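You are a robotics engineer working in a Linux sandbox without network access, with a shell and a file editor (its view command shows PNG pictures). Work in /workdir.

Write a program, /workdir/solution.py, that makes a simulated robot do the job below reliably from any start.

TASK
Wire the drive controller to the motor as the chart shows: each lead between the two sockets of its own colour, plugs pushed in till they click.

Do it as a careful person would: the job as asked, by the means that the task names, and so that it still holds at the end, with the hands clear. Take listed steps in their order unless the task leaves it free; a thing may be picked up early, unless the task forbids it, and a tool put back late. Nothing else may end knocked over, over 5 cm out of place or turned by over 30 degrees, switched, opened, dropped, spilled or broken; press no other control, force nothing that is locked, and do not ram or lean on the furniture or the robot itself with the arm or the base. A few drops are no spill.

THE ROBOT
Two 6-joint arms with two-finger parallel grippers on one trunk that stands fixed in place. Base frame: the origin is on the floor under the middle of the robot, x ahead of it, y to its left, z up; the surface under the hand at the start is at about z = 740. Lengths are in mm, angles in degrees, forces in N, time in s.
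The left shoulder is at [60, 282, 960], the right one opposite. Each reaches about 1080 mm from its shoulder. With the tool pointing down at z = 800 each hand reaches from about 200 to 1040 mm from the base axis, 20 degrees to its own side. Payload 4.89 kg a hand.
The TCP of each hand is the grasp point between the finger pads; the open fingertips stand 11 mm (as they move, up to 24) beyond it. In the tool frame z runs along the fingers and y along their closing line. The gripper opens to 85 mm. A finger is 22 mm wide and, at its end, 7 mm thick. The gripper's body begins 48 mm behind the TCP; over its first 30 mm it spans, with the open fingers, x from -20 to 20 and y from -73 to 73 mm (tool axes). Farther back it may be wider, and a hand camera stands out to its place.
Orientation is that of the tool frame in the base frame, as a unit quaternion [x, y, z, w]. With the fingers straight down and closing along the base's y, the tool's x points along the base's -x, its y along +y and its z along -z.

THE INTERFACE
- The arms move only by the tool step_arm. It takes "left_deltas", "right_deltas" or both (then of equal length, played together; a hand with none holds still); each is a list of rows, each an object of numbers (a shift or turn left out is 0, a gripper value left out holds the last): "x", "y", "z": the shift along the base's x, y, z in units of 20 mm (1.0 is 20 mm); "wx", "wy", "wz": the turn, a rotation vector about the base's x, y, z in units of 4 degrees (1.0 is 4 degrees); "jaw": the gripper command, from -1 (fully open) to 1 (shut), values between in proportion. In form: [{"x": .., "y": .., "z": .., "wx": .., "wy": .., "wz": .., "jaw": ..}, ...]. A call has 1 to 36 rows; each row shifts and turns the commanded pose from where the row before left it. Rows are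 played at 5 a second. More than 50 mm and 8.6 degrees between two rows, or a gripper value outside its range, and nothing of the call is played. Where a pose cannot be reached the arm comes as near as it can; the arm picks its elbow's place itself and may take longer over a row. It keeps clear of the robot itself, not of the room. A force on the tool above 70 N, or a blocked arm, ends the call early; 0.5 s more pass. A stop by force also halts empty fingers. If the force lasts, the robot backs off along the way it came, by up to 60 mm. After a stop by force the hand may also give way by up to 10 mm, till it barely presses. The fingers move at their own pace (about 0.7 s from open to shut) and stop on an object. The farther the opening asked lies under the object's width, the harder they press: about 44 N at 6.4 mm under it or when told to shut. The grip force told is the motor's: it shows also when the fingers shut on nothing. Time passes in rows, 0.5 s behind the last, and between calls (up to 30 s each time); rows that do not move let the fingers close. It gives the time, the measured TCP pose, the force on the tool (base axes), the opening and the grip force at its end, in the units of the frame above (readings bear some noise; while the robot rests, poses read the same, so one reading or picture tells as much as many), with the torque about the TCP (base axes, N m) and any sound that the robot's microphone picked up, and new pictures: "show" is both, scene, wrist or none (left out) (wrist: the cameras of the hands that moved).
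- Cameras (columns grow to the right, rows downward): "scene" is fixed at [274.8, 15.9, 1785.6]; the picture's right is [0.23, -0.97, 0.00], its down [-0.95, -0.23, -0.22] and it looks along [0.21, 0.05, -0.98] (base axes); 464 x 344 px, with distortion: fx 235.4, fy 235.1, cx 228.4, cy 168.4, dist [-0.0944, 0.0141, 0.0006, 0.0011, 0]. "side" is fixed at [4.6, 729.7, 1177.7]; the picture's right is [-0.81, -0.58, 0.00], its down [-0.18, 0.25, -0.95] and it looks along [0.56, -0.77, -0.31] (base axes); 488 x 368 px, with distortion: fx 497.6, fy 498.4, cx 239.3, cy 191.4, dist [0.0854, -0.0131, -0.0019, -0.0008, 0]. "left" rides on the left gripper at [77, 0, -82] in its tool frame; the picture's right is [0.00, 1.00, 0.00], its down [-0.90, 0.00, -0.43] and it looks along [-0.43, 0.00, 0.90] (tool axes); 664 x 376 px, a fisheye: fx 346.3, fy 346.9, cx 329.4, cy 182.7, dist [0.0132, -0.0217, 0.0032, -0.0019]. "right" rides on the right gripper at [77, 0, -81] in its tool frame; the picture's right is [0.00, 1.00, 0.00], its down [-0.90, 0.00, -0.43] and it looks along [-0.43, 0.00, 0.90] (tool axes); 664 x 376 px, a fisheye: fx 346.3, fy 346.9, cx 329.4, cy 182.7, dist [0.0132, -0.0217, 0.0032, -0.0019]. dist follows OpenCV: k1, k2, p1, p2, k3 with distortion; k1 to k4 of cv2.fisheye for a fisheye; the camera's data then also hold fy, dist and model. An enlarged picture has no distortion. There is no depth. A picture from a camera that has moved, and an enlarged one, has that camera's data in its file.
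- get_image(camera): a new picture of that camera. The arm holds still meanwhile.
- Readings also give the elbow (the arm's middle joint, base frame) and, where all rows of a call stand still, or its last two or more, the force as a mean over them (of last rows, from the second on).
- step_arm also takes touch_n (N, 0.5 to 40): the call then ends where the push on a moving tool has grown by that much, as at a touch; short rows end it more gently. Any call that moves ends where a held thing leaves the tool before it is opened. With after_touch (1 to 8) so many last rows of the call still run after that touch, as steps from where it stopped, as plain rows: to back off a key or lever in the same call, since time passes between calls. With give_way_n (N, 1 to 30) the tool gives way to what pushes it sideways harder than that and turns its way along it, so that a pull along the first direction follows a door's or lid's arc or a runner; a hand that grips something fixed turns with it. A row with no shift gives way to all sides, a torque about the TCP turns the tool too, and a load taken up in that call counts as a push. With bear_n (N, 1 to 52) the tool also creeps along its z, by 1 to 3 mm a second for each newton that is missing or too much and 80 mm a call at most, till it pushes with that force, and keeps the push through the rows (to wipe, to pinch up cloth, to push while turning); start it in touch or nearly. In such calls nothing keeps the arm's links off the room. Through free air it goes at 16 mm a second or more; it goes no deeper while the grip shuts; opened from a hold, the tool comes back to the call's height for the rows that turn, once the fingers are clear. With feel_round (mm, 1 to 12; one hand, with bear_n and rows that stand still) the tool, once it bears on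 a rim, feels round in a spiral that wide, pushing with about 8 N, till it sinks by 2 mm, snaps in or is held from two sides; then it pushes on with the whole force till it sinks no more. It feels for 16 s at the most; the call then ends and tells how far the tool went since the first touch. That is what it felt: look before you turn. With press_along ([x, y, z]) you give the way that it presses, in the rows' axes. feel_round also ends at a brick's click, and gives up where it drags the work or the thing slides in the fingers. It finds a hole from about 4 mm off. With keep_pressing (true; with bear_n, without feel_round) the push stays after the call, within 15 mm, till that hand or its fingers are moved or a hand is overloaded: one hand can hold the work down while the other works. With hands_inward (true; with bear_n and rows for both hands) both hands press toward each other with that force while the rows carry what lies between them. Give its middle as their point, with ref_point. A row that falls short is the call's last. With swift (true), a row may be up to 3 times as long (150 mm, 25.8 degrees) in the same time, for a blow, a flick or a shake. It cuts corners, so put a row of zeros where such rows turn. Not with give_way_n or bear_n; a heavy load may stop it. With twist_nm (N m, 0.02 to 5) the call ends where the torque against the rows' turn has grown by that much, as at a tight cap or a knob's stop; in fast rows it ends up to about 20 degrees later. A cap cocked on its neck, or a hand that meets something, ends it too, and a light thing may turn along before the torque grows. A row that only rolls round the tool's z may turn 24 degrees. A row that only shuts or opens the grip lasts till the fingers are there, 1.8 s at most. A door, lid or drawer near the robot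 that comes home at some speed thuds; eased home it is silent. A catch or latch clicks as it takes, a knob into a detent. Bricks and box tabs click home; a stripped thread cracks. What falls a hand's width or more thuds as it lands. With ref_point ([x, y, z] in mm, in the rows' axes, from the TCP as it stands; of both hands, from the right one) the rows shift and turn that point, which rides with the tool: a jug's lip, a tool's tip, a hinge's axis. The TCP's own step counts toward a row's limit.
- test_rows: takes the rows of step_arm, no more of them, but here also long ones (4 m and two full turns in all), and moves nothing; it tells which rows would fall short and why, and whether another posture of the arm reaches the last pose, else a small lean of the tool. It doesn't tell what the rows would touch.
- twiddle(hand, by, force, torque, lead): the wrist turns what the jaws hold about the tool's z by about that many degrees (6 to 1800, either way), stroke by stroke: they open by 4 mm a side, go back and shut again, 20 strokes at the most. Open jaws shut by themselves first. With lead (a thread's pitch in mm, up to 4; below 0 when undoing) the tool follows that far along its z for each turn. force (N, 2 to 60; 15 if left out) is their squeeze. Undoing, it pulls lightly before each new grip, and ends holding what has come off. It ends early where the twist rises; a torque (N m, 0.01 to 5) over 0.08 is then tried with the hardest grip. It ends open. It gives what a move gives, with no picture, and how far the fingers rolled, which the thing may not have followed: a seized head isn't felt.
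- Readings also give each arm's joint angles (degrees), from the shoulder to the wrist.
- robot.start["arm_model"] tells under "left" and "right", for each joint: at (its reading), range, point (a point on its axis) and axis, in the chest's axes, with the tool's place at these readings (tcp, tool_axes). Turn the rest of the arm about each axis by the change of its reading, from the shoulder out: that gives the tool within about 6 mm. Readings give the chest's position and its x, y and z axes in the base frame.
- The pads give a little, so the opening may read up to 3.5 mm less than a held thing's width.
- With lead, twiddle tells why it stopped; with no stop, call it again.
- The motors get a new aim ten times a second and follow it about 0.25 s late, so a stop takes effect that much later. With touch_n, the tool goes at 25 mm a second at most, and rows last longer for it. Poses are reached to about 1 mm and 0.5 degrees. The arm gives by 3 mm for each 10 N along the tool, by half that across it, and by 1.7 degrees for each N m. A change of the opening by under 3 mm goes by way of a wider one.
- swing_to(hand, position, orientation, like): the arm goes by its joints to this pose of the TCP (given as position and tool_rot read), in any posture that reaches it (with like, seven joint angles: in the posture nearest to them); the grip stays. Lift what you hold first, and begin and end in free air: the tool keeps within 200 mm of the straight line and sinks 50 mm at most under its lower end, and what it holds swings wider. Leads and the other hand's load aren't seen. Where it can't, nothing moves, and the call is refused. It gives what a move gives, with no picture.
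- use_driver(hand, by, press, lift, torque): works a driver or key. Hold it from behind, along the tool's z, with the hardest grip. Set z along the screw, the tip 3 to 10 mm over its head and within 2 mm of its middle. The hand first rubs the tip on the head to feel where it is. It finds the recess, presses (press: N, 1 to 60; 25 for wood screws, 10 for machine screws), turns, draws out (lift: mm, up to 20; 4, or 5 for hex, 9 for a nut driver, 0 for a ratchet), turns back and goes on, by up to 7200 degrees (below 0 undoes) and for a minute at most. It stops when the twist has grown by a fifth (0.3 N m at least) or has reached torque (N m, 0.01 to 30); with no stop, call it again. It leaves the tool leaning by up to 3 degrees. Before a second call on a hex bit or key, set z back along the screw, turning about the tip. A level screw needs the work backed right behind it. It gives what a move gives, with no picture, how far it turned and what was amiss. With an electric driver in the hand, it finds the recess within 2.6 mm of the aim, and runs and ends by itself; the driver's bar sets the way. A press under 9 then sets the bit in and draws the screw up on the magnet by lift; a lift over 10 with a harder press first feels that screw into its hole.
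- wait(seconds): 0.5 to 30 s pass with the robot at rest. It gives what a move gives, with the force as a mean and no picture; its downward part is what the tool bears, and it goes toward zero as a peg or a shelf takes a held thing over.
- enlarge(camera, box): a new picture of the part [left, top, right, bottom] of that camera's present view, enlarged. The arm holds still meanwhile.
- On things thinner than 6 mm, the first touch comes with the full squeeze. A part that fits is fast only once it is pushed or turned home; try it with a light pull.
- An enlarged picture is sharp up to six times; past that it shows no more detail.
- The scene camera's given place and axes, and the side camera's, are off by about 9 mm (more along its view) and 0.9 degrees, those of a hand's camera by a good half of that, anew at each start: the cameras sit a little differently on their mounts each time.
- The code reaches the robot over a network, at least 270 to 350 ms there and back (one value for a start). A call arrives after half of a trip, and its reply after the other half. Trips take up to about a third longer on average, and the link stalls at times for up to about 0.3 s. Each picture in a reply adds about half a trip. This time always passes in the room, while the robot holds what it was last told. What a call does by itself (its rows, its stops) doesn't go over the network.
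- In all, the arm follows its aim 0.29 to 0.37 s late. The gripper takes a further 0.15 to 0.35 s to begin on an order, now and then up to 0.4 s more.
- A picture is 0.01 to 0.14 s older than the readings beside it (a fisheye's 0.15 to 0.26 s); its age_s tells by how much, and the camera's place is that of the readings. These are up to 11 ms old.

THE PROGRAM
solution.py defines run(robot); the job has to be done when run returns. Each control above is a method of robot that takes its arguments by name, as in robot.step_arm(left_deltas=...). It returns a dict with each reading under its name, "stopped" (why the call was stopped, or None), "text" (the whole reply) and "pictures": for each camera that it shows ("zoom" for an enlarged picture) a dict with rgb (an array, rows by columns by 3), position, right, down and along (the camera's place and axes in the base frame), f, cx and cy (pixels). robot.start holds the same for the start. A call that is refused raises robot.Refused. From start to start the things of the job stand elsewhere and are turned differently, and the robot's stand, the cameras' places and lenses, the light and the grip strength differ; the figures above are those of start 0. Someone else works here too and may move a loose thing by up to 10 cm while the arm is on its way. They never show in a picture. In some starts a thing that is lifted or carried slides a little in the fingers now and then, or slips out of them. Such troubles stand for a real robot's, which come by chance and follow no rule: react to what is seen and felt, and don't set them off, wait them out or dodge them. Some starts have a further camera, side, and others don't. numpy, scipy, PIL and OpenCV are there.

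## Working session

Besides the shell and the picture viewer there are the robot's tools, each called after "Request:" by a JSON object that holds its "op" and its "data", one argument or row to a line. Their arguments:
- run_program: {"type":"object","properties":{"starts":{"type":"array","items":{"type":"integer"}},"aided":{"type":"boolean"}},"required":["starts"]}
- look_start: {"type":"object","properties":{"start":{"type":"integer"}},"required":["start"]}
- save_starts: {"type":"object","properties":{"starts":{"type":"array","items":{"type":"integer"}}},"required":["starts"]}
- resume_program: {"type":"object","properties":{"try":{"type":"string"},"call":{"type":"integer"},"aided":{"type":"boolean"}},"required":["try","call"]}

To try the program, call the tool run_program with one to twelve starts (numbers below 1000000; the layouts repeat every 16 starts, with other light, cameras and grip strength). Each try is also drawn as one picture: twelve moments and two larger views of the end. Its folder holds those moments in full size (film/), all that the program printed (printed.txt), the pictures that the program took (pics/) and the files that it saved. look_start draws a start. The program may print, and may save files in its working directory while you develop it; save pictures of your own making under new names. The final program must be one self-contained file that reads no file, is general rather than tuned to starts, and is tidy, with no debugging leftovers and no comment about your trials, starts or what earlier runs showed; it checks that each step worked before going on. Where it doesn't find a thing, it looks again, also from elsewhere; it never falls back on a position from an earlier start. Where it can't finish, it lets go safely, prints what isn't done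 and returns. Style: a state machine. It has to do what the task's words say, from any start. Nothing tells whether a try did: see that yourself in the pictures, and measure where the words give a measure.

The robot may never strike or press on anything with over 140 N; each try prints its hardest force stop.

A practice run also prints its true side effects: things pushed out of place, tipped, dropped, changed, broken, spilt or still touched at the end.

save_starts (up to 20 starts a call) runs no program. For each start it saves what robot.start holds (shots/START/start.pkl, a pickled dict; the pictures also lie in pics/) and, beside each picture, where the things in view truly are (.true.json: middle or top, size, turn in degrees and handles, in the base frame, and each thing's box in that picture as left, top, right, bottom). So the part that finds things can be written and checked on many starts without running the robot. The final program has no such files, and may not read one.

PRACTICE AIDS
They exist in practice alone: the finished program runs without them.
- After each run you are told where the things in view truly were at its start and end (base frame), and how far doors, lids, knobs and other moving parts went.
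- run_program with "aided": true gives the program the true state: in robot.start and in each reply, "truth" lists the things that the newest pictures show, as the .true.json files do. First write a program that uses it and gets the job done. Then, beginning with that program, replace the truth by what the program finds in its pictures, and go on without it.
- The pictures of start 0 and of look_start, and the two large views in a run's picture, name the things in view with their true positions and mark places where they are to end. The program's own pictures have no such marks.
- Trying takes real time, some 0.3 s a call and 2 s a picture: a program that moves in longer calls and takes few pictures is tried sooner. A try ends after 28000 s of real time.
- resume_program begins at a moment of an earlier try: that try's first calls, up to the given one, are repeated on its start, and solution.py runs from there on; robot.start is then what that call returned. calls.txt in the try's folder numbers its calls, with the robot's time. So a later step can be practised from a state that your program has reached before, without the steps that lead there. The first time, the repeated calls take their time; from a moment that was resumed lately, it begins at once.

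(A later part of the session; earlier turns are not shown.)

```bash
cd /workdir && wc -l dev/part*.py solution.py && cat dev/build.sh && cat dev/part1.py
```

```text
   433 dev/part1.py
   158 dev/part2.py
   127 dev/part2_v11.py
   686 dev/part3.py
   585 dev/part3_v11.py
  1311 solution.py
  3300 total
#!/bin/bash
cd /workdir/dev
if [ "$1" = final ]; then cat part1.py part2.py part3.py | grep -v '^\s*trace\(_map\)\?(' > ../solution.py
else cat part1.py part2.py part3.py devtail.py > ../solution.py; fi
cat part1.py part2.py part3.py | grep -v '^\s*trace\(_map\)\?(' > sol.py
python3 -m py_compile ../solution.py
"""Wire the drive controller to the motor, each lead between the two sockets of its colour.

Each hand serves the unit on its side. It finds the unit's sockets, calibrates its camera on
them, and then takes plug after plug from the bench, measures it in the fingers and pushes it
home. The job is run by the state machine in class Wiring.
"""
import itertools
from dataclasses import dataclass, replace
from enum import Enum

import cv2
import numpy as np
from scipy.optimize import least_squares
from scipy.spatial.transform import Rotation

HANDS = ("left", "right")
SIDE = {"left": 1.0, "right": -1.0}
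COLOURS = ("yellow", "green", "blue", "white")
PLUGS = tuple(itertools.product(HANDS, COLOURS))
UP = np.array([0.0, 0.0, 1.0])

# The parts, in mm. A plug's frame lies in the middle of its body, with x toward the pin.
NOMINAL_BENCH_Z = 740.0
SOCKET_HEIGHT = 40.0
SOCKET_PITCH = 50.0
DISC_RADIUS = 13.0
BODY_LENGTH = 31.7
BODY_HEIGHT = 16.0
BODY_ROUNDING = 2.8
BODY_WIDTH = {"yellow": 16.0, "green": 16.0, "blue": 16.0, "white": 18.0}
PIN_LENGTH = {"yellow": 10.0, "green": 10.0, "blue": 10.0, "white": 12.0}
BLADE_SECTION = (12.0, 7.0)
SLEEVE_LENGTH = 10.0
SLEEVE_RADII = (4.75, 3.4)
CABLE_RADIUS = 2.5

# The gripper, in mm and N.
FULL_OPENING = 85.0
FINGER_WIDTH = 22.0
FINGER_THICKNESS = 7.5
FINGER_REACH = 24.0
STIFFNESS = np.array([3.5, 8.0, 8.0])
CAMERA_IN_TOOL = np.array([77.0, 0.0, -82.0])
CAMERA_AIM = np.array([-0.43, 0.0, 0.90])


# ---------------------------------------------------------------- geometry

def turn(axes, angles):
    return Rotation.from_euler(axes, angles, degrees=True).as_matrix()


def unit(v):
    return v / np.linalg.norm(v, axis=-1, keepdims=True)


def hand_down(yaw=0.0, tilt=0.0, roll=0.0):
    """Fingers down and camera behind them; tilt swings the fingers ahead."""
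    return turn("ZXY", [yaw, roll, 180.0 - tilt])


class Frame:
    """A rigid pose."""

    def __init__(self, pos=(0.0, 0.0, 0.0), rot=None):
        self.pos = np.array(pos, float)
        self.rot = np.eye(3) if rot is None else np.array(rot, float)

    @classmethod
    def level(cls, pos, yaw):
        return cls(pos, turn("z", yaw))

    @classmethod
    def step(cls, six):
        """From a shift in mm and a rotation vector in degrees."""
        return cls(six[:3], Rotation.from_rotvec(six[3:6], degrees=True).as_matrix())

    def __matmul__(self, other):
        return Frame(self(other.pos), self.rot @ other.rot)

    def __call__(self, points):
        return np.asarray(points, float) @ self.rot.T + self.pos

    def local(self, points):
        return (np.asarray(points, float) - self.pos) @ self.rot

    def inverse(self):
        return Frame(-self.pos @ self.rot, self.rot.T)

    def shifted(self, by):
        return Frame(self.pos + by, self.rot)

    def six(self):
        return np.r_[self.pos, Rotation.from_matrix(self.rot).as_rotvec(degrees=True)]

    @property
    def yaw(self):
        return np.degrees(np.arctan2(self.rot[1, 0], self.rot[0, 0]))

    def at_height(self, z):
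        return Frame([*self.pos[:2], z], self.rot)


def box_corners(xs, ys, zs):
    return np.array(list(itertools.product(xs, ys, zs)), float)


class View:
    """A hand camera's picture, fisheye or enlarged, with the camera's pose."""

    def __init__(self, picture, mount=None):
        self.rgb = np.asarray(picture["rgb"], np.float32)
        u, _, v = np.linalg.svd(np.array([picture[k] for k in ("right", "down", "along")]).T)
        self.given = Frame(picture["position"], u @ v)
        self.frame = self.given @ (mount or Frame())
        self.focal = np.array([picture["f"], picture.get("fy", picture["f"])], float)
        self.centre = np.array([picture["cx"], picture["cy"]], float)
        self.fisheye = np.array(picture["dist"], float) if picture.get("model") == "fisheye" else None

    def pixel(self, q):
        """Pixels of points given in the camera's frame."""
        if self.fisheye is None:
            return q[..., :2] / q[..., 2:] * self.focal + self.centre
        r = np.hypot(q[..., 0], q[..., 1]) + 1e-9
        angle = np.arctan2(r, q[..., 2])
        bent = angle * np.polyval(np.r_[self.fisheye[::-1], 1.0], angle ** 2)
        return q[..., :2] * (bent / r)[..., None] * self.focal + self.centre

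    def project(self, points):
        return self.pixel(self.frame.local(points))

    def on_level(self, pixel, z):
        """Where the ray of a fisheye pixel meets the height z; None if it does not."""
        xy = (np.asarray(pixel) - self.centre) / self.focal
        bent = angle = np.linalg.norm(xy) + 1e-9
        for _ in range(6):
            angle = bent / np.polyval(np.r_[self.fisheye[::-1], 1.0], angle ** 2)
        ray = self.frame.rot @ np.r_[xy / bent * np.sin(angle), np.cos(angle)]
        return self.frame.pos + ray * (z - self.frame.pos[2]) / ray[2] if ray[2] < -0.1 else None

    def contains(self, pixels, margin=2):
        size = np.array(self.rgb.shape[1::-1]) - 1
        return np.all((pixels >= margin) & (pixels <= size - margin), axis=-1)

    def silhouette(self, points):
        """Mask of the convex body that the points span."""
        mask = np.zeros(self.rgb.shape[:2], np.uint8)
        cv2.fillConvexPoly(mask, cv2.convexHull(np.round(self.project(points)).astype(np.int32)), 1)
        return mask > 0


def sample(image, pixels):
    pixels = pixels.astype(np.float32)
    return cv2.remap(image, pixels[..., 0], pixels[..., 1], cv2.INTER_LINEAR)


# ---------------------------------------------------------------- colours

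def colour_strength(rgb, colour):
    """A linear measure that is high on things of this colour and low on bench and fingers."""
    r, g, b = np.moveaxis(rgb, -1, 0)
    return {"yellow": g - b, "green": g - (r + b) / 2, "blue": b - (r + g) / 2, "white": b}[colour]


def colour_masks(rgb):
    """Which pixels have each lead's colour. White things are taken to be under 33 pixels wide."""
    r, g, b = np.moveaxis(rgb, -1, 0)
    low, top = rgb.min(axis=-1), rgb.max(axis=-1) + 12.0
    ground = np.maximum(cv2.morphologyEx(cv2.blur(low, (3, 3)), cv2.MORPH_OPEN, np.ones((33, 33), np.uint8)),
                        cv2.medianBlur(low.astype(np.uint8), 81))
    return {"yellow": (np.minimum(r, g) - b) / top > 0.46,
            "green": (g - np.maximum(r, b)) / top > 0.18,
            "blue": (b - np.maximum(r, g)) / top > 0.24,
            "white": (low > 1.15 * ground + 38.0) & (low / top > 0.66)}


# ---------------------------------------------------------------- sockets

@dataclass
class Panel:
    """A unit's row of sockets. Its frames have x pointing into the unit."""
    centres: dict

    @property
    def frame(self):
        points = np.array(list(self.centres.values()))
        along = np.linalg.svd(points[:, :2] - points[:, :2].mean(axis=0))[2][0]
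        along = along * np.sign(along[1])
        return Frame.level(points.mean(axis=0), np.degrees(np.arctan2(-along[0], along[1])))

    def socket(self, colour):
        return Frame(self.centres[colour], self.frame.rot)

    def seat(self, colour):
        """The pose of a plug that is pushed home."""
        return self.socket(colour) @ Frame([-BODY_LENGTH / 2, 0, 0])


def find_disc(view, guess, search):
    """The centre of the socket disc near a guessed frame, and how well it matches."""
    bright = view.rgb.max(axis=2)
    cell, half = 0.5, DISC_RADIUS + 3.0

    def grid(reach):
        y, z = np.meshgrid(*[np.arange(-reach, reach + cell / 2, cell)] * 2)
        return np.stack([np.zeros_like(y), y, z], axis=-1)

    radius = np.linalg.norm(grid(half), axis=-1)
    ring = ((radius < DISC_RADIUS) & (radius > 5.0)).astype(np.float32)
    match = cv2.matchTemplate(sample(bright, view.project(guess(grid(half + search)))), ring, cv2.TM_CCOEFF_NORMED)
    centre = guess(grid(search)[np.unravel_index(match.argmax(), match.shape)])

    angles = np.linspace(0, 2 * np.pi, 90, endpoint=False)
    circle = np.c_[np.cos(angles), np.sin(angles), np.ones_like(angles)]
    spokes = circle[:, :2] @ guess.rot[:, 1:].T
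    radii = np.arange(DISC_RADIUS - 4, DISC_RADIUS + 4, 0.1)
    for _ in range(2):
        pixels = view.project(centre + spokes[:, None] * radii[:, None])
        profile = sample(bright, pixels)
        inner, outer = profile[:, :12].mean(1, keepdims=True), profile[:, -12:].mean(1, keepdims=True)
        rim = radii[0] + 0.1 * np.clip((profile - outer) / (np.abs(inner - outer) + 1e-3), 0, 1).sum(axis=1)
        fit = least_squares(lambda x: circle @ x - rim, [0, 0, DISC_RADIUS], loss="cauchy", f_scale=0.2).x
        centre = centre + guess.rot[:, 1:] @ fit[:2]
    return centre, float(match.max()) if view.contains(pixels).all() else 0.0


def find_panels(view):
    """Rows of four sockets, one of each colour, on a dark upright face."""
    bright = view.rgb.max(axis=2)
    masks = colour_masks(view.rgb)
    spots = []
    for colour in COLOURS[:3]:
        count, labels, stats, middles = cv2.connectedComponentsWithStats(masks[colour].astype(np.uint8))
        spots.append([])
        for k in range(1, count):
            if 20 < stats[k, cv2.CC_STAT_AREA] < 4000:
                blob = (labels == k).astype(np.uint8)
                around = cv2.dilate(blob, np.ones((11, 11))) > cv2.dilate(blob, np.ones((5, 5)))
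                point = view.on_level(middles[k], NOMINAL_BENCH_Z + SOCKET_HEIGHT)
                if point is not None and np.median(bright[around]) < 0.6 * np.median(bright[blob > 0]):
                    spots[-1].append(point)
    panels = []
    for three in itertools.product(*spots):
        rough = Panel(dict(zip(COLOURS, three))).frame
        local = rough.local(three)
        steps = (local[:, 1] - local[:, 1].min()) / SOCKET_PITCH
        slots = np.round(steps).astype(int)
        if (abs(rough.yaw) > 60 or np.abs(local[:, 0]).max() > 6 or np.abs(steps - slots).max() > 0.3
                or len(set(slots)) < 3 or slots.max() > 3):
            continue
        pitch = np.ptp(local[:, 1]) / slots.max()

        def disc(slot):
            return find_disc(view, rough @ Frame([0, local[:, 1].min() + slot * pitch, 0]), search=8.0)

        free = set(range(slots.max() - 3, 4)) - set(slots)
        discs = [disc(slot) for slot in slots] + [max(map(disc, free), key=lambda d: d[1])]
        if min(match for _, match in discs) > 0.4:
            panels.append(Panel({c: centre for c, (centre, _) in zip(COLOURS, discs)}))
    return panels


def calibrate(pictures, panel):
    """Fit the camera's mounting error and the socket centres to pictures from several sides.

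    Returns the mount's correction, the panel and the misfit in pixels.
    """
    mount, misfit = Frame(), np.inf
    for search, least in ((24.0, 0.4), (10.0, 0.55), (6.0, 0.6)):
        seen = []
        for picture in pictures:
            view = View(picture, mount)
            for k, colour in enumerate(COLOURS):
                centre, match = find_disc(view, panel.socket(colour), search)
                if match > least:
                    seen.append((view, k, view.project(centre)))
        if min(sum(k == n for _, k, _ in seen) for n in range(4)) < 3:
            return mount, panel, np.inf

        def errors(x):
            trial, centres = Frame.step(x[:6]), x[6:].reshape(4, 3)
            found = [v.pixel(trial.local(v.given.local(centres[k]))) - at for v, k, at in seen]
            return np.r_[np.ravel(found), 0.2 * x[:3] / 4.0, 0.2 * x[3:6] / 0.5]

        start = np.r_[mount.six(), np.ravel([panel.centres[c] for c in COLOURS])]
        fit = least_squares(errors, start, loss="soft_l1", f_scale=0.3)
        mount, panel = Frame.step(fit.x[:6]), Panel(dict(zip(COLOURS, fit.x[6:].reshape(4, 3))))
        misfit = 1.5 * np.median(np.abs(fit.fun[:-6]))
    return mount, panel, misfit


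# ---------------------------------------------------------------- plugs

def hoop(x, radius):
    angles = np.linspace(0, 2 * np.pi, 24, endpoint=False)
    return np.c_[np.full(24, x), radius * np.cos(angles), radius * np.sin(angles)]


def plug_tip(colour):
    return np.array([BODY_LENGTH / 2 + PIN_LENGTH[colour], 0.0, 0.0])


def plug_parts(colour):
    """Point clouds whose hulls are the plug's convex parts; the cable's is a wide guess."""
    half = np.array([BODY_LENGTH, BODY_WIDTH[colour], BODY_HEIGHT]) / 2 - BODY_ROUNDING
    octant = unit(np.array([p for p in itertools.product(range(5), repeat=3) if sum(p) == 4], float))
    signs = box_corners((-1, 1), (-1, 1), (-1, 1))
    rear, front = -BODY_LENGTH / 2, BODY_LENGTH / 2
    end = rear - SLEEVE_LENGTH
    parts = {"body": (signs[:, None] * (half + BODY_ROUNDING * octant)).reshape(-1, 3),
             "sleeve": np.r_[hoop(rear, SLEEVE_RADII[0]), hoop(end, SLEEVE_RADII[1])],
             "cable": np.r_[hoop(end, CABLE_RADIUS), hoop(end - 10, CABLE_RADIUS + 1.5)]}
    if colour == "white":
        y, z = np.array(BLADE_SECTION) / 2
        parts["blade"] = box_corners((front, front + PIN_LENGTH[colour]), (-y, y), (-z, z))
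    return parts


def plug_outline(view, plug, colour, spacing=0.8):
    """Points of the plug's outline in this view (plug frame), and their normals in the picture."""
    parts = plug_parts(colour)
    flat = {name: view.project(plug(points)).astype(np.float32) for name, points in parts.items()}
    order = {name: cv2.convexHull(pixels, returnPoints=False).ravel() for name, pixels in flat.items()}
    scale = view.focal[0] / np.linalg.norm(plug.pos - view.frame.pos)
    points, normals = [], []
    for name in parts.keys() - {"cable"}:
        ring = np.r_[order[name], order[name][:1]]
        sides = np.diff(flat[name][ring], axis=0)
        run = np.r_[0, np.cumsum(np.linalg.norm(sides, axis=1))]
        at = np.arange(0, run[-1], spacing * scale)
        rim = np.stack([np.interp(at, run, column) for column in parts[name][ring].T], axis=1)
        outward = unit(sides[np.searchsorted(run, at, side="right") - 1][:, ::-1] * [1, -1])
        pixels = view.project(plug(rim))
        free = view.contains(pixels, margin=4)
        for other in parts.keys() - {name}:
            hull = flat[other][order[other]]
            free &= [cv2.pointPolygonTest(hull, p, True) < -0.4 * scale for p in map(tuple, pixels)]
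        points.append(rim[free])
        normals.append(outward[free])
    return np.concatenate(points), np.concatenate(normals), scale


def find_edges(strength, pixels, normals, reach):
    """Along each normal, the offset of the steepest fall of the strength, and its steepness."""
    offsets = np.arange(-reach - 1.0, reach + 1.1, 0.5)
    profile = sample(strength, pixels[:, None] + normals[:, None] * offsets[:, None])
    fall = profile[:, :-2] - profile[:, 2:]
    best = np.clip((fall * (1 - 0.4 * (offsets[1:-1] / reach) ** 2)).argmax(axis=1), 1, fall.shape[1] - 2)
    before, peak, after = (fall[np.arange(len(fall)), best + k] for k in (-1, 0, 1))
    fine = np.clip((after - before) / np.maximum(2 * (2 * peak - before - after), 1e-3), -1, 1)
    return offsets[best + 1] + 0.5 * fine, peak


def fit_plug(view, colour, start, spread, reaches=(3.0, 2.0, 1.2, 0.8, 0.5), usable=None, pivot=0.0):
    """Fit the plug's outline to the edges in the view.

    The pose is held toward `start` by `spread` (mm and degrees, in its own axes, about a pivot on its
    axis); `usable` picks the outline points to go by. Returns the pose and the share of them on an edge.
    """
    strength = cv2.GaussianBlur(colour_strength(view.rgb, colour), (0, 0), 0.8)
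    hold = 1 / np.square(spread)
    six, share = np.zeros(6), 0.0

    def moved(x):
        return start @ Frame([pivot, 0, 0]) @ Frame.step(x) @ Frame([-pivot, 0, 0])

    for reach in reaches:
        plug = moved(six)
        points, normals, scale = plug_outline(view, plug, colour)
        if usable is not None:
            keep = usable(plug(points))
            points, normals = points[keep], normals[keep]
        if len(points) < 12:
            return plug, 0.0
        pixels = view.project(plug(points))
        offset, steep = find_edges(strength, pixels, normals, max(reach * scale, 1.5))
        edges, weights = pixels + normals * offset[:, None], np.clip((steep - 2.0) / 8.0, 0, 1)

        def gaps(x):
            return ((view.project(moved(x)(points)) - edges) * normals).sum(axis=1) / scale

        tolerance = reach / 4
        for _ in range(4):
            gap = gaps(six)
            slope = np.stack([(gaps(six + 0.01 * e) - gap) / 0.01 for e in np.eye(6)], axis=1)
            trust = weights / (1 + (gap / tolerance) ** 2) / (3 * tolerance) ** 2
            six = six - np.linalg.solve(slope.T @ (slope * trust[:, None]) + np.diag(hold),
                                        slope.T @ (gap * trust) + hold * six)
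        share = float(np.mean(weights * (np.abs(gaps(six)) < max(0.25, 0.6 / scale))))
    return moved(six), share


def best_fit(fits, enough):
    """The first of the fits whose share is enough, or else the best."""
    best = None
    for fit in fits:
        if best is None or fit[1] > best[1]:
            best = fit
        if best[1] > enough:
            break
    return best


def fit_lying_plug(view, colour, rough):
    """The pose of a loose plug, which may lie rolled on top of cables."""
    starts = (rough @ Frame.step([0, 0, z, roll, 0, 0]) for z, roll in ((0, 0), (5, 20), (5, -20), (5, 40), (1, 90)))
    return best_fit((fit_plug(view, colour, start, (6, 6, 3, 8, 3, 10), (5, 3, 2, 1.2, 0.8, 0.5))
                     for start in starts), enough=0.8)


def fit_held_plug(view, colour, tool, last):
    """The pose of the plug between the fingers, where it may have slid from its last pose in the tool's frame."""

    def clear_of_pads(points):
        return np.abs(tool.local(points)[:, 1]) < BODY_WIDTH[colour] / 2 - 1.2

    def fit(pitch, z, x):
        start = tool @ last @ Frame.step([x, 0, z, 0, pitch, 0])
        plug, share = fit_plug(view, colour, start, (6, 1.5, 6, 3, 10, 3), usable=clear_of_pads)
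        return plug, share - 0.005 * abs(((tool @ last).inverse() @ plug).six()[4])

    return best_fit(itertools.starmap(fit, itertools.product((0, 15, -15), (0, -5), (0, -6, 6))), enough=0.88)


def fit_socketed_plug(views, colour, seat):
    """The pose of a plug whose pin is in the socket, fully or not, from the first view that shows it well."""

    def clear_of_disc(points):
        return seat.local(points)[:, 0] < 4.0

    starts = [seat @ Frame.step([-out, 0, -0.35 * droop, 0, -droop, 0]) for out, droop in ((0, 0), (3, 5), (7, 12))]
    return best_fit((fit_plug(view, colour, start, (5, 0.3, 0.3, 3, 8, 6), usable=clear_of_disc, pivot=BODY_LENGTH / 2 + 3)
                     for view in views for start in starts), enough=0.65)
```

```bash
cd /workdir && cat dev/part2.py
```

```text
# ---------------------------------------------------------------- the bench in front of the units

def finger_boxes(tool, opening):
    """Corner points of the boxes that hold the fingers and their links."""
    inner = opening / 2 - 2.0
    for side in (-1, 1):
        yield tool(box_corners((-14, 14), (side * inner, side * (inner + 18)), (-35, FINGER_REACH)))
        yield tool(box_corners((-22, 22), (side * (inner - 12), side * 78), (-55, -18)))


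def footprint(colour, yaw):
    """Weights, on a 2 mm grid, that sum to one over a plug with its cable behind and nothing around."""
    u, v = np.meshgrid(*[np.arange(-42.0, 42.1, 2)] * 2, indexing="ij")
    x, y = np.einsum("ijk,kl->lij", np.stack([u, v], axis=-1), turn("z", yaw)[:2, :2])
    y = np.abs(y)
    front = BODY_LENGTH / 2 + (PIN_LENGTH[colour] if colour == "white" else 0)
    zones = [((abs(x) <= 14.5) & (y <= 6.5), 0.3),
             ((abs(x) <= 14.5) & (abs(y - 5.2) <= 1.5), 0.8),
             ((abs(x + 25) <= 7) & (y <= 1.8), 0.3),
             ((abs(x + 29) <= 5.5) & (abs(y - 8) <= 2.5), -0.3),
             ((abs(x) <= 14.5) & (abs(y - 14) <= 2.5), -0.8),
             ((abs(x - front - 8) <= 3.5) & (y <= 6.5), -0.5)]
    return sum(zone * weight / zone.sum() for zone, weight in zones).astype(np.float32) / 1.4


@dataclass
class Plug:
    pose: Frame
    score: float


class BenchMap:
    """A top view at one height, with a label for each square millimetre: a lead's colour, bare, or unseen."""

    BARE, UNSEEN = len(COLOURS), len(COLOURS) + 1

    def __init__(self, low, high, z):
        self.low, self.z = np.array(low, float), z
        x, y = np.meshgrid(*(np.arange(a, b) for a, b in zip(low, high)), indexing="ij")
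        self.points = np.stack([x, y, np.full_like(x, z)], axis=-1)
        self.labels = np.full(x.shape, self.UNSEEN, np.uint8)
        self.slant = np.full(x.shape, np.inf)

    def add(self, view, hidden=()):
        """Take from the view all that it sees from more steeply above than the views before."""
        blocked = np.zeros(view.rgb.shape[:2], bool)
        for body in hidden:
            blocked |= view.silhouette(body)
        pixels = view.project(self.points)
        seen = view.contains(pixels) & (sample(blocked.astype(np.float32), pixels) < 0.01)
        rgb = sample(view.rgb, np.clip(pixels, 0, np.array(blocked.shape[::-1]) - 1))
        slant = np.linalg.norm(self.points[..., :2] - view.frame.pos[:2], axis=-1) / (view.frame.pos[2] - self.z)
        labels = np.full_like(self.labels, self.BARE)
        for colour, mask in colour_masks(rgb).items():
            labels[mask] = COLOURS.index(colour)
        better = seen & (slant < self.slant)
        self.labels[better], self.slant[better] = labels[better], slant[better]

    def at(self, points):
        index = np.round(np.asarray(points)[..., :2] - self.low).astype(int)
        inside = np.all((index >= 0) & (index < self.labels.shape), axis=-1)
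        index = np.clip(index, 0, np.array(self.labels.shape) - 1)
        return np.where(inside, self.labels[index[..., 0], index[..., 1]], self.UNSEEN)

    def patch(self, frame, xs, ys):
        """The labels in a rectangle given in a frame."""
        x, y = np.meshgrid(np.arange(xs[0] + 0.5, xs[1]), np.arange(ys[0] + 0.5, ys[1]), indexing="ij")
        return self.at(frame(np.stack([x, y, np.zeros_like(x)], axis=-1)))

    def foreign(self, colour, frame, xs, ys):
        """Where, in a rectangle given in a frame, there is a lead of another colour or nothing is known."""
        return ~np.isin(self.patch(frame, xs, ys), (self.BARE, COLOURS.index(colour)))

    def likeness(self, colour, labels):
        """How well each label fits a lead of this colour, which others may hide."""
        value = np.full(self.UNSEEN + 1, 0.4, np.float32)
        value[[COLOURS.index(colour), self.BARE]] = 1.0, 0.0
        return value[labels]

    def find_plugs(self, colour):
        """Loose plugs of this colour, the best match first."""
        image = cv2.GaussianBlur(self.likeness(colour, self.labels), (3, 3), 0)[::2, ::2]
        yaws = np.arange(-180, 180, 6)
        scores = np.stack([cv2.filter2D(image, -1, footprint(colour, yaw)) for yaw in yaws])
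        own = cv2.blur((self.labels == COLOURS.index(colour)).astype(np.float32), (21, 21))[::2, ::2]
        best = scores.max(axis=0) * (own > 0.25)
        plugs = []
        while best.max() > 0.6:
            i, j = np.unravel_index(best.argmax(), best.shape)
            plugs.append(Plug(Frame.level(self.points[2 * i, 2 * j], yaws[scores[:, i, j].argmax()]), best[i, j]))
            best[max(i - 12, 0):i + 13, max(j - 12, 0):j + 13] = 0
        return plugs

    def grip_place(self, colour, plug, width):
        """How far behind the plug's middle to grip and how wide to open; None if plugs are in the fingers' way."""
        bodies = cv2.morphologyEx(self.foreign(colour, plug, (-40, 40), (-40, 40)).astype(np.uint8),
                                  cv2.MORPH_OPEN, np.ones((13, 13), np.uint8))
        for play, back in itertools.product((9.0, 5.0), (4, 1, 8, 12)):
            x, y = int(FINGER_WIDTH / 2 + 2), int((width + play) / 2 + FINGER_THICKNESS + 1.5)
            if bodies[40 - back - x:40 - back + x, 40 - y:40 + y].sum() < 15:
                return back, width + play
        return None

    def way_in(self, colour, plug, back, allowed):
        """Where the shut fingers can go down, so as to sweep hanging cables off the plug on their way to it.

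        The spot is in the plug's frame. It lies on the same side of such cables as the plug's tip.
        """
        corner = np.array([-50, -60])
        foreign = self.foreign(colour, plug, (corner[0], 80), (corner[1], 60))
        foreign[65:78, 56:64] = False
        landing = cv2.boxFilter(foreign.astype(np.float32), -1, (25, 29), normalize=False)
        grip, tip = np.array([-back, 0]), np.array([BODY_LENGTH / 2 + PIN_LENGTH[colour], 0])

        def cost(spot):
            to_tip = np.round(np.linspace(spot, tip, 60) - corner).astype(int)
            return (np.linalg.norm(spot - grip) + landing[tuple(spot - corner)] / 2
                    + 25.0 * foreign[to_tip[:, 0], to_tip[:, 1]].any())

        spots = grip + np.array(list(itertools.product(range(0, 60, 4), range(-44, 45, 2))))
        return min([grip, *(spot for spot in spots if allowed(plug([*spot, 0])))], key=cost)

    def follow_cable(self, colour, plug):
        """Frames 5 mm apart on the cable behind a plug, with x toward the plug."""

        def match(frame):
            return self.likeness(colour, self.patch(frame, (-17, -3), (-3, 3))).mean()

        frames = [plug @ Frame([-BODY_LENGTH / 2 - SLEEVE_LENGTH - 5, 0, 0])]
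        while len(frames) < 28:
            ahead = max((frames[-1] @ Frame.level([0, 0, 0], bend) for bend in sorted(range(-36, 37, 6), key=abs)), key=match)
            if match(ahead) < 0.25:
                break
            frames.append(ahead @ Frame([-5, 0, 0]))
        return frames

    def tow_place(self, colour, plug, allowed):
        """Where a plug's cable can best be gripped, beyond the leads that lie across it; None if nowhere."""
        frames = self.follow_cable(colour, plug)
        crossed = [self.foreign(colour, frame, (-3, 3), (-2, 2)).mean() > 0.3 for frame in frames[:14]]

        def cost(k):
            return 2.0 * k + self.foreign(colour, frames[k], (-14, 14), (-19, 19)).sum() + 120.0 * any(crossed[k:])

        places = [k for k, frame in enumerate(frames)
                  if allowed(frame) and np.mean(self.patch(frame, (-8, 8), (-4, 4)) == COLOURS.index(colour)) > 0.3]
        return frames[min(places, key=cost)] if places else None


def open_share(view, plug, colour):
    """How much of the top of a plug in this pose is not under a cable. Shaded white looks like the bench."""
    top = plug([0, 0, BODY_HEIGHT / 2])
    around = BenchMap(top[:2] - 45, top[:2] + 45, top[2])
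    around.add(view)
    own = [COLOURS.index(colour), BenchMap.BARE] if colour == "white" else [COLOURS.index(colour)]
    return np.isin(around.patch(plug, (-11, 11), (-5, 5)), own).mean()
```

```bash
cd /workdir && sed -n 1,360p dev/part3.py
```

```text
# ---------------------------------------------------------------- the robot

class Arms:
    """The robot's calls, in terms of poses; keeps the last readings and what was heard."""

    def __init__(self, robot):
        self.robot = robot
        self.reading = robot.start
        self.mounts = {hand: Frame() for hand in HANDS}
        self.sounds = ""

    def call(self, control, **arguments):
        reply = getattr(self.robot, control)(**arguments)
        self.sounds += str(reply.get("heard") or "")
        return reply

    def heard(self, sound):
        """Whether there was such a sound since the last asking."""
        before, self.sounds = self.sounds, self.sounds.replace(sound, "")
        return sound in before

    def tool(self, hand):
        return Frame(self.reading[f"{hand}_position"], Rotation.from_quat(self.reading[f"{hand}_tool_rot"]).as_matrix())

    def force(self, hand):
        return np.array(self.reading.get(f"{hand}_mean force") or self.reading[f"{hand}_ft_force"], float)

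    def opening(self, hand):
        return self.reading[f"{hand}_gripper_width"]

    def clicked(self):
        return self.heard("snap") | self.heard("click")

    def picture(self, hand):
        """The picture that came with the last move, or else a new one."""
        pictures = self.reading.get("pictures") or {}
        if hand not in pictures:
            pictures = self.call("get_image", camera=hand)["pictures"]
        return pictures[hand]

    def view(self, hand):
        return View(self.picture(hand), self.mounts[hand])

    def zoom(self, hand, wide, point, span):
        """An enlarged picture, span mm wide at the point; `wide` is a plain view from the same pose."""
        size = np.array(wide.rgb.shape[1::-1])
        half = int(np.clip(0.5 * span * wide.focal[0] / np.linalg.norm(point - wide.frame.pos), 56, size[1] // 2))
        u, v = np.clip(np.round(wide.project(point)), half, size - half).astype(int).tolist()
        reply = self.call("enlarge", camera=hand, box=[u - half, v - half, u + half, v + half])
        return View(reply["pictures"]["zoom"], self.mounts[hand])

    def play(self, rows, show=False, **options):
        """Play rows for one hand or both; returns why the robot stopped early, if it did."""
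        count = len(next(iter(rows.values())))
        for first in range(0, count, 36):
            part = {f"{hand}_deltas": hand_rows[first:first + 36] for hand, hand_rows in rows.items()}
            if show and first + 36 >= count:
                part["show"] = "wrist"
            self.reading = self.call("step_arm", **part, **options)
            if self.reading["stopped"]:
                break
        return self.reading["stopped"]

    def move(self, paths, speed=160.0, opening=None, settle=2, **options):
        """Move hands along lists of poses, all with the same number of legs."""
        rows = {hand: [] for hand in paths}
        poses = {hand: [self.tool(hand), *path] for hand, path in paths.items()}
        for leg in range(len(next(iter(paths.values())))):
            steps = {hand: Frame(p[leg + 1].pos - p[leg].pos, p[leg + 1].rot @ p[leg].rot.T).six()
                     for hand, p in poses.items()}
            count = int(max(max(np.linalg.norm(s[:3]) / (speed / 5), np.linalg.norm(s[3:]) / 7.0)
                            for s in steps.values())) + 1
            for hand, step in steps.items():
                rows[hand] += [self._row(step / count)] * count
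        for hand in rows:
            rows[hand] += [self._row(np.zeros(6))] * settle
            if opening and hand in opening:
                rows[hand] = [dict(row, jaw=self._jaw(opening[hand])) for row in rows[hand]]
        return self.play(rows, **options)

    def nudge(self, hand, shift, speed=12.0, settle=2, **options):
        """Shift the commanded pose, so that a push that is on stays on."""
        count = int(np.linalg.norm(shift) / (speed / 5)) + 1
        rows = [self._row(np.r_[shift / count, 0, 0, 0])] * count + [self._row(np.zeros(6))] * settle
        return self.play({hand: rows}, **options)

    def grip(self, hand, opening, show=False):
        self.play({hand: [{"jaw": self._jaw(opening)}]}, show)

    @staticmethod
    def _row(step):
        return dict(zip(("x", "y", "z", "wx", "wy", "wz"), (step / [20, 20, 20, 4, 4, 4]).tolist()))

    @staticmethod
    def _jaw(opening):
        return float(np.clip(1.0 - 2.0 * opening / FULL_OPENING, -1.0, 1.0))


def looking_at(point, distance, rot):
    """The tool pose of this orientation whose camera has the point in the middle of its picture."""
    return Frame(point - rot @ (distance * CAMERA_AIM + CAMERA_IN_TOOL), rot)


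def grip_yaw(plug):
    """The hand's yaw for gripping a plug: from behind, or from the front if it points away from the units."""
    return plug.yaw if abs(plug.yaw) < 100 else plug.yaw - np.copysign(180, plug.yaw)


# ---------------------------------------------------------------- the job

# Tool poses (x, y to the hand's side, z, tilt) from which the units are looked for.
LOOKOUTS = [(420, 170, 1010, 15), (330, 210, 1010, 25), (520, 240, 1020, 20), (400, 380, 1050, 20)]
# Views of a unit (yaw, tilt, roll, distance).
CALIBRATION_VIEWS = [(0, 22, 0, 280), (0, 18, 20, 220), (28, 30, 0, 200), (0, 36, 0, 200),
                     (-28, 30, 0, 200), (0, 18, -20, 220), (0, 2, 0, 215)]
INSPECTION_VIEWS = [(0, -10, 0, 250), (0, 22, 0, 240)]
# Camera places over the bench (ahead of a unit's sockets, to the hand's side, above them).
SURVEY_PLACES = [(-170, 0, 330), (-120, 110, 300), (-230, -20, 380), (-90, -20, 260)]
# Where to aim (sideways, up) beside the socket's measured middle, push by push.
AIMS = [(0.0, 0.0), (0.0, 0.0), (1.2, 1.0), (-1.2, -1.0)]
# A short lead is taut once both its ends are in; it is closed late, so that no other plug gets hooked under it.
CLOSING_COST = {"yellow": 12.0, "green": 1.5, "blue": 0.0, "white": 0.0}

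CLEAR_HEIGHT = 75.0
CARRY_HEIGHT = 62.0
STAND_OFF = 72.0
SEATED_LENGTH = 58.0
LAST_GAP = 5.0
SEATING_PUSH = 15.0
HARDEST_PUSH = 26.0
TEST_PULL = 5.0
LIGHT_TOUCH = 4.0
MOST_TRIES = 14
MOST_INSPECTIONS = 30
MOST_REFUSALS = 4


class Errand(Enum):
    PLUG_IN = "carry it to its socket"
    PRESS_HOME = "it hangs in its socket and needs a push"
    MOVE_ASIDE = "lay it down elsewhere, the right way round"
    ROLL_OVER = "its flat blade stands on edge; tip it over"


@dataclass
class Job:
    """One plug, the unit that it is meant for, and what is to be done with it next."""
    hand: str
    colour: str
    plug: Frame
    errand: Errand = Errand.PLUG_IN
    entry: Frame = None
    grasp: Frame = None
    opening: float = 0.0
    tip_covered: bool = False
    in_tool: Frame = None
    in_camera: Frame = None
    pushes: int = 0

    @property
    def key(self):
        return self.hand, self.colour


class Wiring:
    """The state machine. Each state is a method that returns the next one."""

    def __init__(self, robot):
        self.arms = Arms(robot)
        self.panels = {}
        self.bench_z = NOMINAL_BENCH_Z
        self.map = None
        self.job = None
        self.seated = set()     # plugs that are in their sockets
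        self.home = set()       # plugs that the last inspection saw fully home
        self.in_doubt = False   # whether a plug may hang half way in
        self.tries = dict.fromkeys(PLUGS, 0)
        self.setbacks = dict.fromkeys(PLUGS, 0)
        self.presses = dict.fromkeys(PLUGS, 0)
        self.mirages = []
        self.vain_surveys = 0
        self.inspections = 0

    def run(self):
        state, refusals = self.find_sockets, 0
        while state is not None:
            trace("==", state.__name__, self.arms.reading["time"])
            try:
                state = state()
            except self.arms.robot.Refused as refusal:
                print("A call was refused:", refusal)
                refusals += 1
                state = self.report if refusals >= MOST_REFUSALS else self.let_go if self.job else self.park

    def find_sockets(self):
        """Look ahead with both hands till the sockets of two units are seen."""
        found = []
        for x, y, z, tilt in LOOKOUTS:
            self.arms.move({h: [Frame([x, SIDE[h] * y * 1.3 - 50, z], hand_down(tilt=tilt))] for h in HANDS},
                           opening=dict.fromkeys(HANDS, FULL_OPENING), show=True)
            for hand in HANDS:
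                found += [(hand, panel) for panel in find_panels(self.arms.view(hand))]
            ys = [panel.frame.pos[1] for _, panel in found]
            if found and np.ptp(ys) > 4 * SOCKET_PITCH:
                for hand in HANDS:
                    own = [(seer != hand, k) for k, (seer, _) in enumerate(found)
                           if SIDE[hand] * (ys[k] - (min(ys) + max(ys)) / 2) > 0]
                    self.panels[hand] = found[min(own)[1]][1]
                return self.calibrate
        print("The sockets of the two units were not found.")
        return self.park

    def calibrate(self):
        """View each unit from several sides, for its sockets' places and the camera's true mount."""
        pictures = {hand: [] for hand in HANDS}
        for further in (0.0, 40.0):
            for yaw, tilt, roll, distance in CALIBRATION_VIEWS:
                self.view_units(yaw, tilt, roll, distance + further)
                for hand in HANDS:
                    pictures[hand].append(self.arms.picture(hand))
            fits = {hand: calibrate(pictures[hand], self.panels[hand]) for hand in HANDS}
            trace([(m.six(), p.frame.six(), round(e, 2)) for m, p, e in fits.values()])
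            if all(misfit < 0.5 for _, _, misfit in fits.values()):
                for hand, (mount, panel, _) in fits.items():
                    self.arms.mounts[hand], self.panels[hand] = mount, panel
                self.bench_z = np.mean([p.frame.pos[2] for p in self.panels.values()]) - SOCKET_HEIGHT
                return self.survey
        print("The sockets could not be measured.")
        return self.park

    def survey(self):
        """Map the bench from above, and choose the plug to take next. A pop means that a plug has come out."""
        if self.arms.heard("pop") or self.in_doubt or self.seated == set(PLUGS):
            return self.inspect
        self.map_bench(*SURVEY_PLACES[self.vain_surveys % len(SURVEY_PLACES)])
        jobs = self.possible_jobs()
        if not jobs:
            self.vain_surveys += 1
            return self.inspect if self.vain_surveys < 2 * len(SURVEY_PLACES) else self.park
        trace("COSTS", [(j.hand[0] + j.colour[0], round(float(self.job_cost(j, jobs)), 1)) for j in jobs])
        self.vain_surveys = 0
        job = min(jobs, key=lambda job: self.job_cost(job, jobs))
        buried = [other for other in jobs if self.buries(job, other)]
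        self.take_on(replace(buried[0], errand=Errand.MOVE_ASIDE) if buried else job)
        return self.aim

    def aim(self):
        """Look straight down on the plug, measure it closely and plan the grasp."""
        job = self.job
        panel = self.panels[job.hand].frame
        rot = hand_down(grip_yaw(job.plug), tilt=-15)
        self.go_alone(Frame(job.plug.pos + 225 * UP - rot @ CAMERA_IN_TOOL, rot))
        near, plug, share = self.locate_plug()
        trace("aim", plug.six(), share, truth(self.arms.reading, job))
        if share < 0.4:
            self.mirages.append((job.colour, job.plug.pos))
            return self.tow if near.foreign(job.colour, job.plug, (-16, 16), (-8, 8)).mean() > 0.4 else self.rise

        job.plug = Frame.level([*plug.pos[:2], np.clip(plug.pos[2], near.z, near.z + 18)], plug.yaw)
        width = np.abs(plug.rot[2, [2, 1]]) @ [BODY_WIDTH[job.colour], BODY_HEIGHT - BODY_ROUNDING]
        place = near.grip_place(job.colour, job.plug, max(width, BODY_WIDTH[job.colour]))
        if place is None or not self.has_room(job.plug @ Frame([-place[0], 0, 0])) or self.setbacks[job.key] > 2:
            return self.tow
        if grip_yaw(job.plug) != job.plug.yaw:
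            job.errand = Errand.MOVE_ASIDE
        back, job.opening = place
        job.tip_covered = near.foreign(job.colour, job.plug, (0, 36), (-16, 16)).sum() > 90
        crowded = near.foreign(job.colour, job.plug, (-back - 13, -back + 13), (-22, 22)).sum() > 15
        self.plan_grasp(back, depth=2.5 if crowded else 6.0)
        spot = near.way_in(job.colour, job.plug, back, allowed=lambda point: panel.local(point)[0] < -SEATED_LENGTH)
        job.entry = Frame(job.plug([*spot, BODY_HEIGHT / 2 + 3.0 + FINGER_REACH]), job.grasp.rot)
        trace("plan", job.errand.name, back, job.opening, crowded, job.tip_covered, spot)
        return self.reach

    def tow(self):
        """Grip the cable of a plug that cannot be taken where it lies, and drag it away from the unit."""
        arms, job = self.arms, self.job
        self.setbacks[job.key] = 0
        panel = self.panels[job.hand].frame
        place = self.map.tow_place(job.colour, job.plug, allowed=self.has_room)
        if place is None:
            return self.rise
        grasp = Frame([*place.pos[:2], self.bench_z + FINGER_REACH + 1.0], hand_down(grip_yaw(place)))
        self.come_above(grasp, opening=18.0)
        arms.move({job.hand: [grasp]}, speed=25, settle=1, touch_n=LIGHT_TOUCH)
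        arms.grip(job.hand, 1.5)
        trace("tow", place.pos, place.yaw, arms.tool(job.hand).pos - grasp.pos, arms.opening(job.hand), arms.force(job.hand))
        if abs(arms.opening(job.hand) - 2 * CABLE_RADIUS) < 2.5:
            plug_x, grip_x = panel.local([job.plug.pos, grasp.pos])[:, 0]
            way = max(plug_x - grip_x + 10.0, plug_x + 115.0)
            end = grasp.shifted(-np.clip(way, 20.0, max(grip_x + 290.0, 20.0)) * panel.rot[:, 0])
            path = [grasp.shifted(14 * UP), end.shifted(14 * UP), end.shifted(5 * UP)]
            arms.move({job.hand: path}, speed=25, touch_n=LIGHT_TOUCH)
        return self.let_go

    def reach(self):
        """Bring the shut fingers just above the plug, pushing aside the cables that hang over it, and open them."""
        arms, job = self.arms, self.job
        above = job.grasp.at_height(job.entry.pos[2])
        self.come_above(job.entry, opening=1.0)
        arms.move({job.hand: [job.entry, above]}, speed=25, settle=0, touch_n=LIGHT_TOUCH)
        trace("reach", arms.tool(job.hand).pos - job.grasp.pos, arms.force(job.hand), truth(arms.reading, job))
        arms.grip(job.hand, job.opening, show=True)
        return self.centre if np.linalg.norm(arms.tool(job.hand).pos - above.pos) < 5.0 else self.rise

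    def centre(self):
        """Look between the open fingers, and follow the plug if it has shifted."""
        arms, job = self.arms, self.job
        for _ in range(3):
            _, plug, share = self.locate_plug()
            trace("centre", (job.plug.inverse() @ plug).six(), share, plug.six(), truth(arms.reading, job))
            shift = Frame.level([*plug.pos[:2], job.plug.pos[2]], plug.yaw) @ job.plug.inverse()
            ahead, aside, _ = job.plug.local(plug.pos)
            if share < 0.3 or (abs(ahead) < 3.5 and abs(aside) < 1.5):
                break
            job.plug, job.grasp = shift @ job.plug, shift @ job.grasp
            if not self.has_room(Frame.level(job.grasp.pos, job.plug.yaw)):
                return self.rise
            arms.move({job.hand: [job.grasp.at_height(job.entry.pos[2])]}, speed=15, touch_n=LIGHT_TOUCH, show=True)
        return self.grasp

    def grasp(self):
        """Go down around the plug, close on it, and see that it is alone between the fingers."""
        arms, job = self.arms, self.job
        arms.move({job.hand: [job.grasp]}, speed=25, settle=1, touch_n=LIGHT_TOUCH)
        trace("down", arms.tool(job.hand).pos - job.grasp.pos, arms.force(job.hand))
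        if arms.tool(job.hand).pos[2] - FINGER_REACH > job.plug.pos[2] + 1.5:
            return self.rise
        arms.grip(job.hand, 0.0, show=True)
        tool = arms.tool(job.hand)
        job.in_tool = tool.inverse() @ job.plug
        job.in_tool.pos[1] = 0.0
        bare = open_share(arms.view(job.hand), tool @ job.in_tool, job.colour)
        trace("grip", arms.opening(job.hand), arms.reading[job.hand + "_grip_force"], "bare", bare, truth(arms.reading, job))
        if job.errand is Errand.PRESS_HOME:
            return self.straighten if self.holds_plug() else self.let_go
        if job.colour == "white" and abs(arms.opening(job.hand) - BODY_HEIGHT) < 0.7:
            job.errand = Errand.ROLL_OVER
        elif not self.holds_plug():
            return self.let_go
        fussy = job.errand is Errand.PLUG_IN and self.tries[job.key] < 3
        return self.carry if bare > (0.85 if fussy else 0.3) else self.let_go

    def carry(self):
        """Draw the plug from under any cable on its tip, lift it over the other leads and bring it near its socket."""
        arms, job = self.arms, self.job
        start = arms.tool(job.hand).shifted(4 * UP)
        path = [start, start.shifted(-30 * job.plug.rot[:, 0])] if job.tip_covered else [start]
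        path.append(self.at_carry_height(path[-1]))
        if job.errand is Errand.PLUG_IN:
            path.append(self.at_carry_height(self.tool_before_socket(STAND_OFF)))
        snagged = arms.move({job.hand: path}, speed=25, touch_n=LIGHT_TOUCH, show=True)
        trace("carry", arms.force(job.hand), arms.opening(job.hand), truth(arms.reading, job))
        if arms.opening(job.hand) < BODY_HEIGHT / 2:
            return self.let_go
        if snagged:
            self.setbacks[job.key] += 1
            arms.move({job.hand: [arms.tool(job.hand).at_height(start.pos[2])]}, speed=25, touch_n=10)
```

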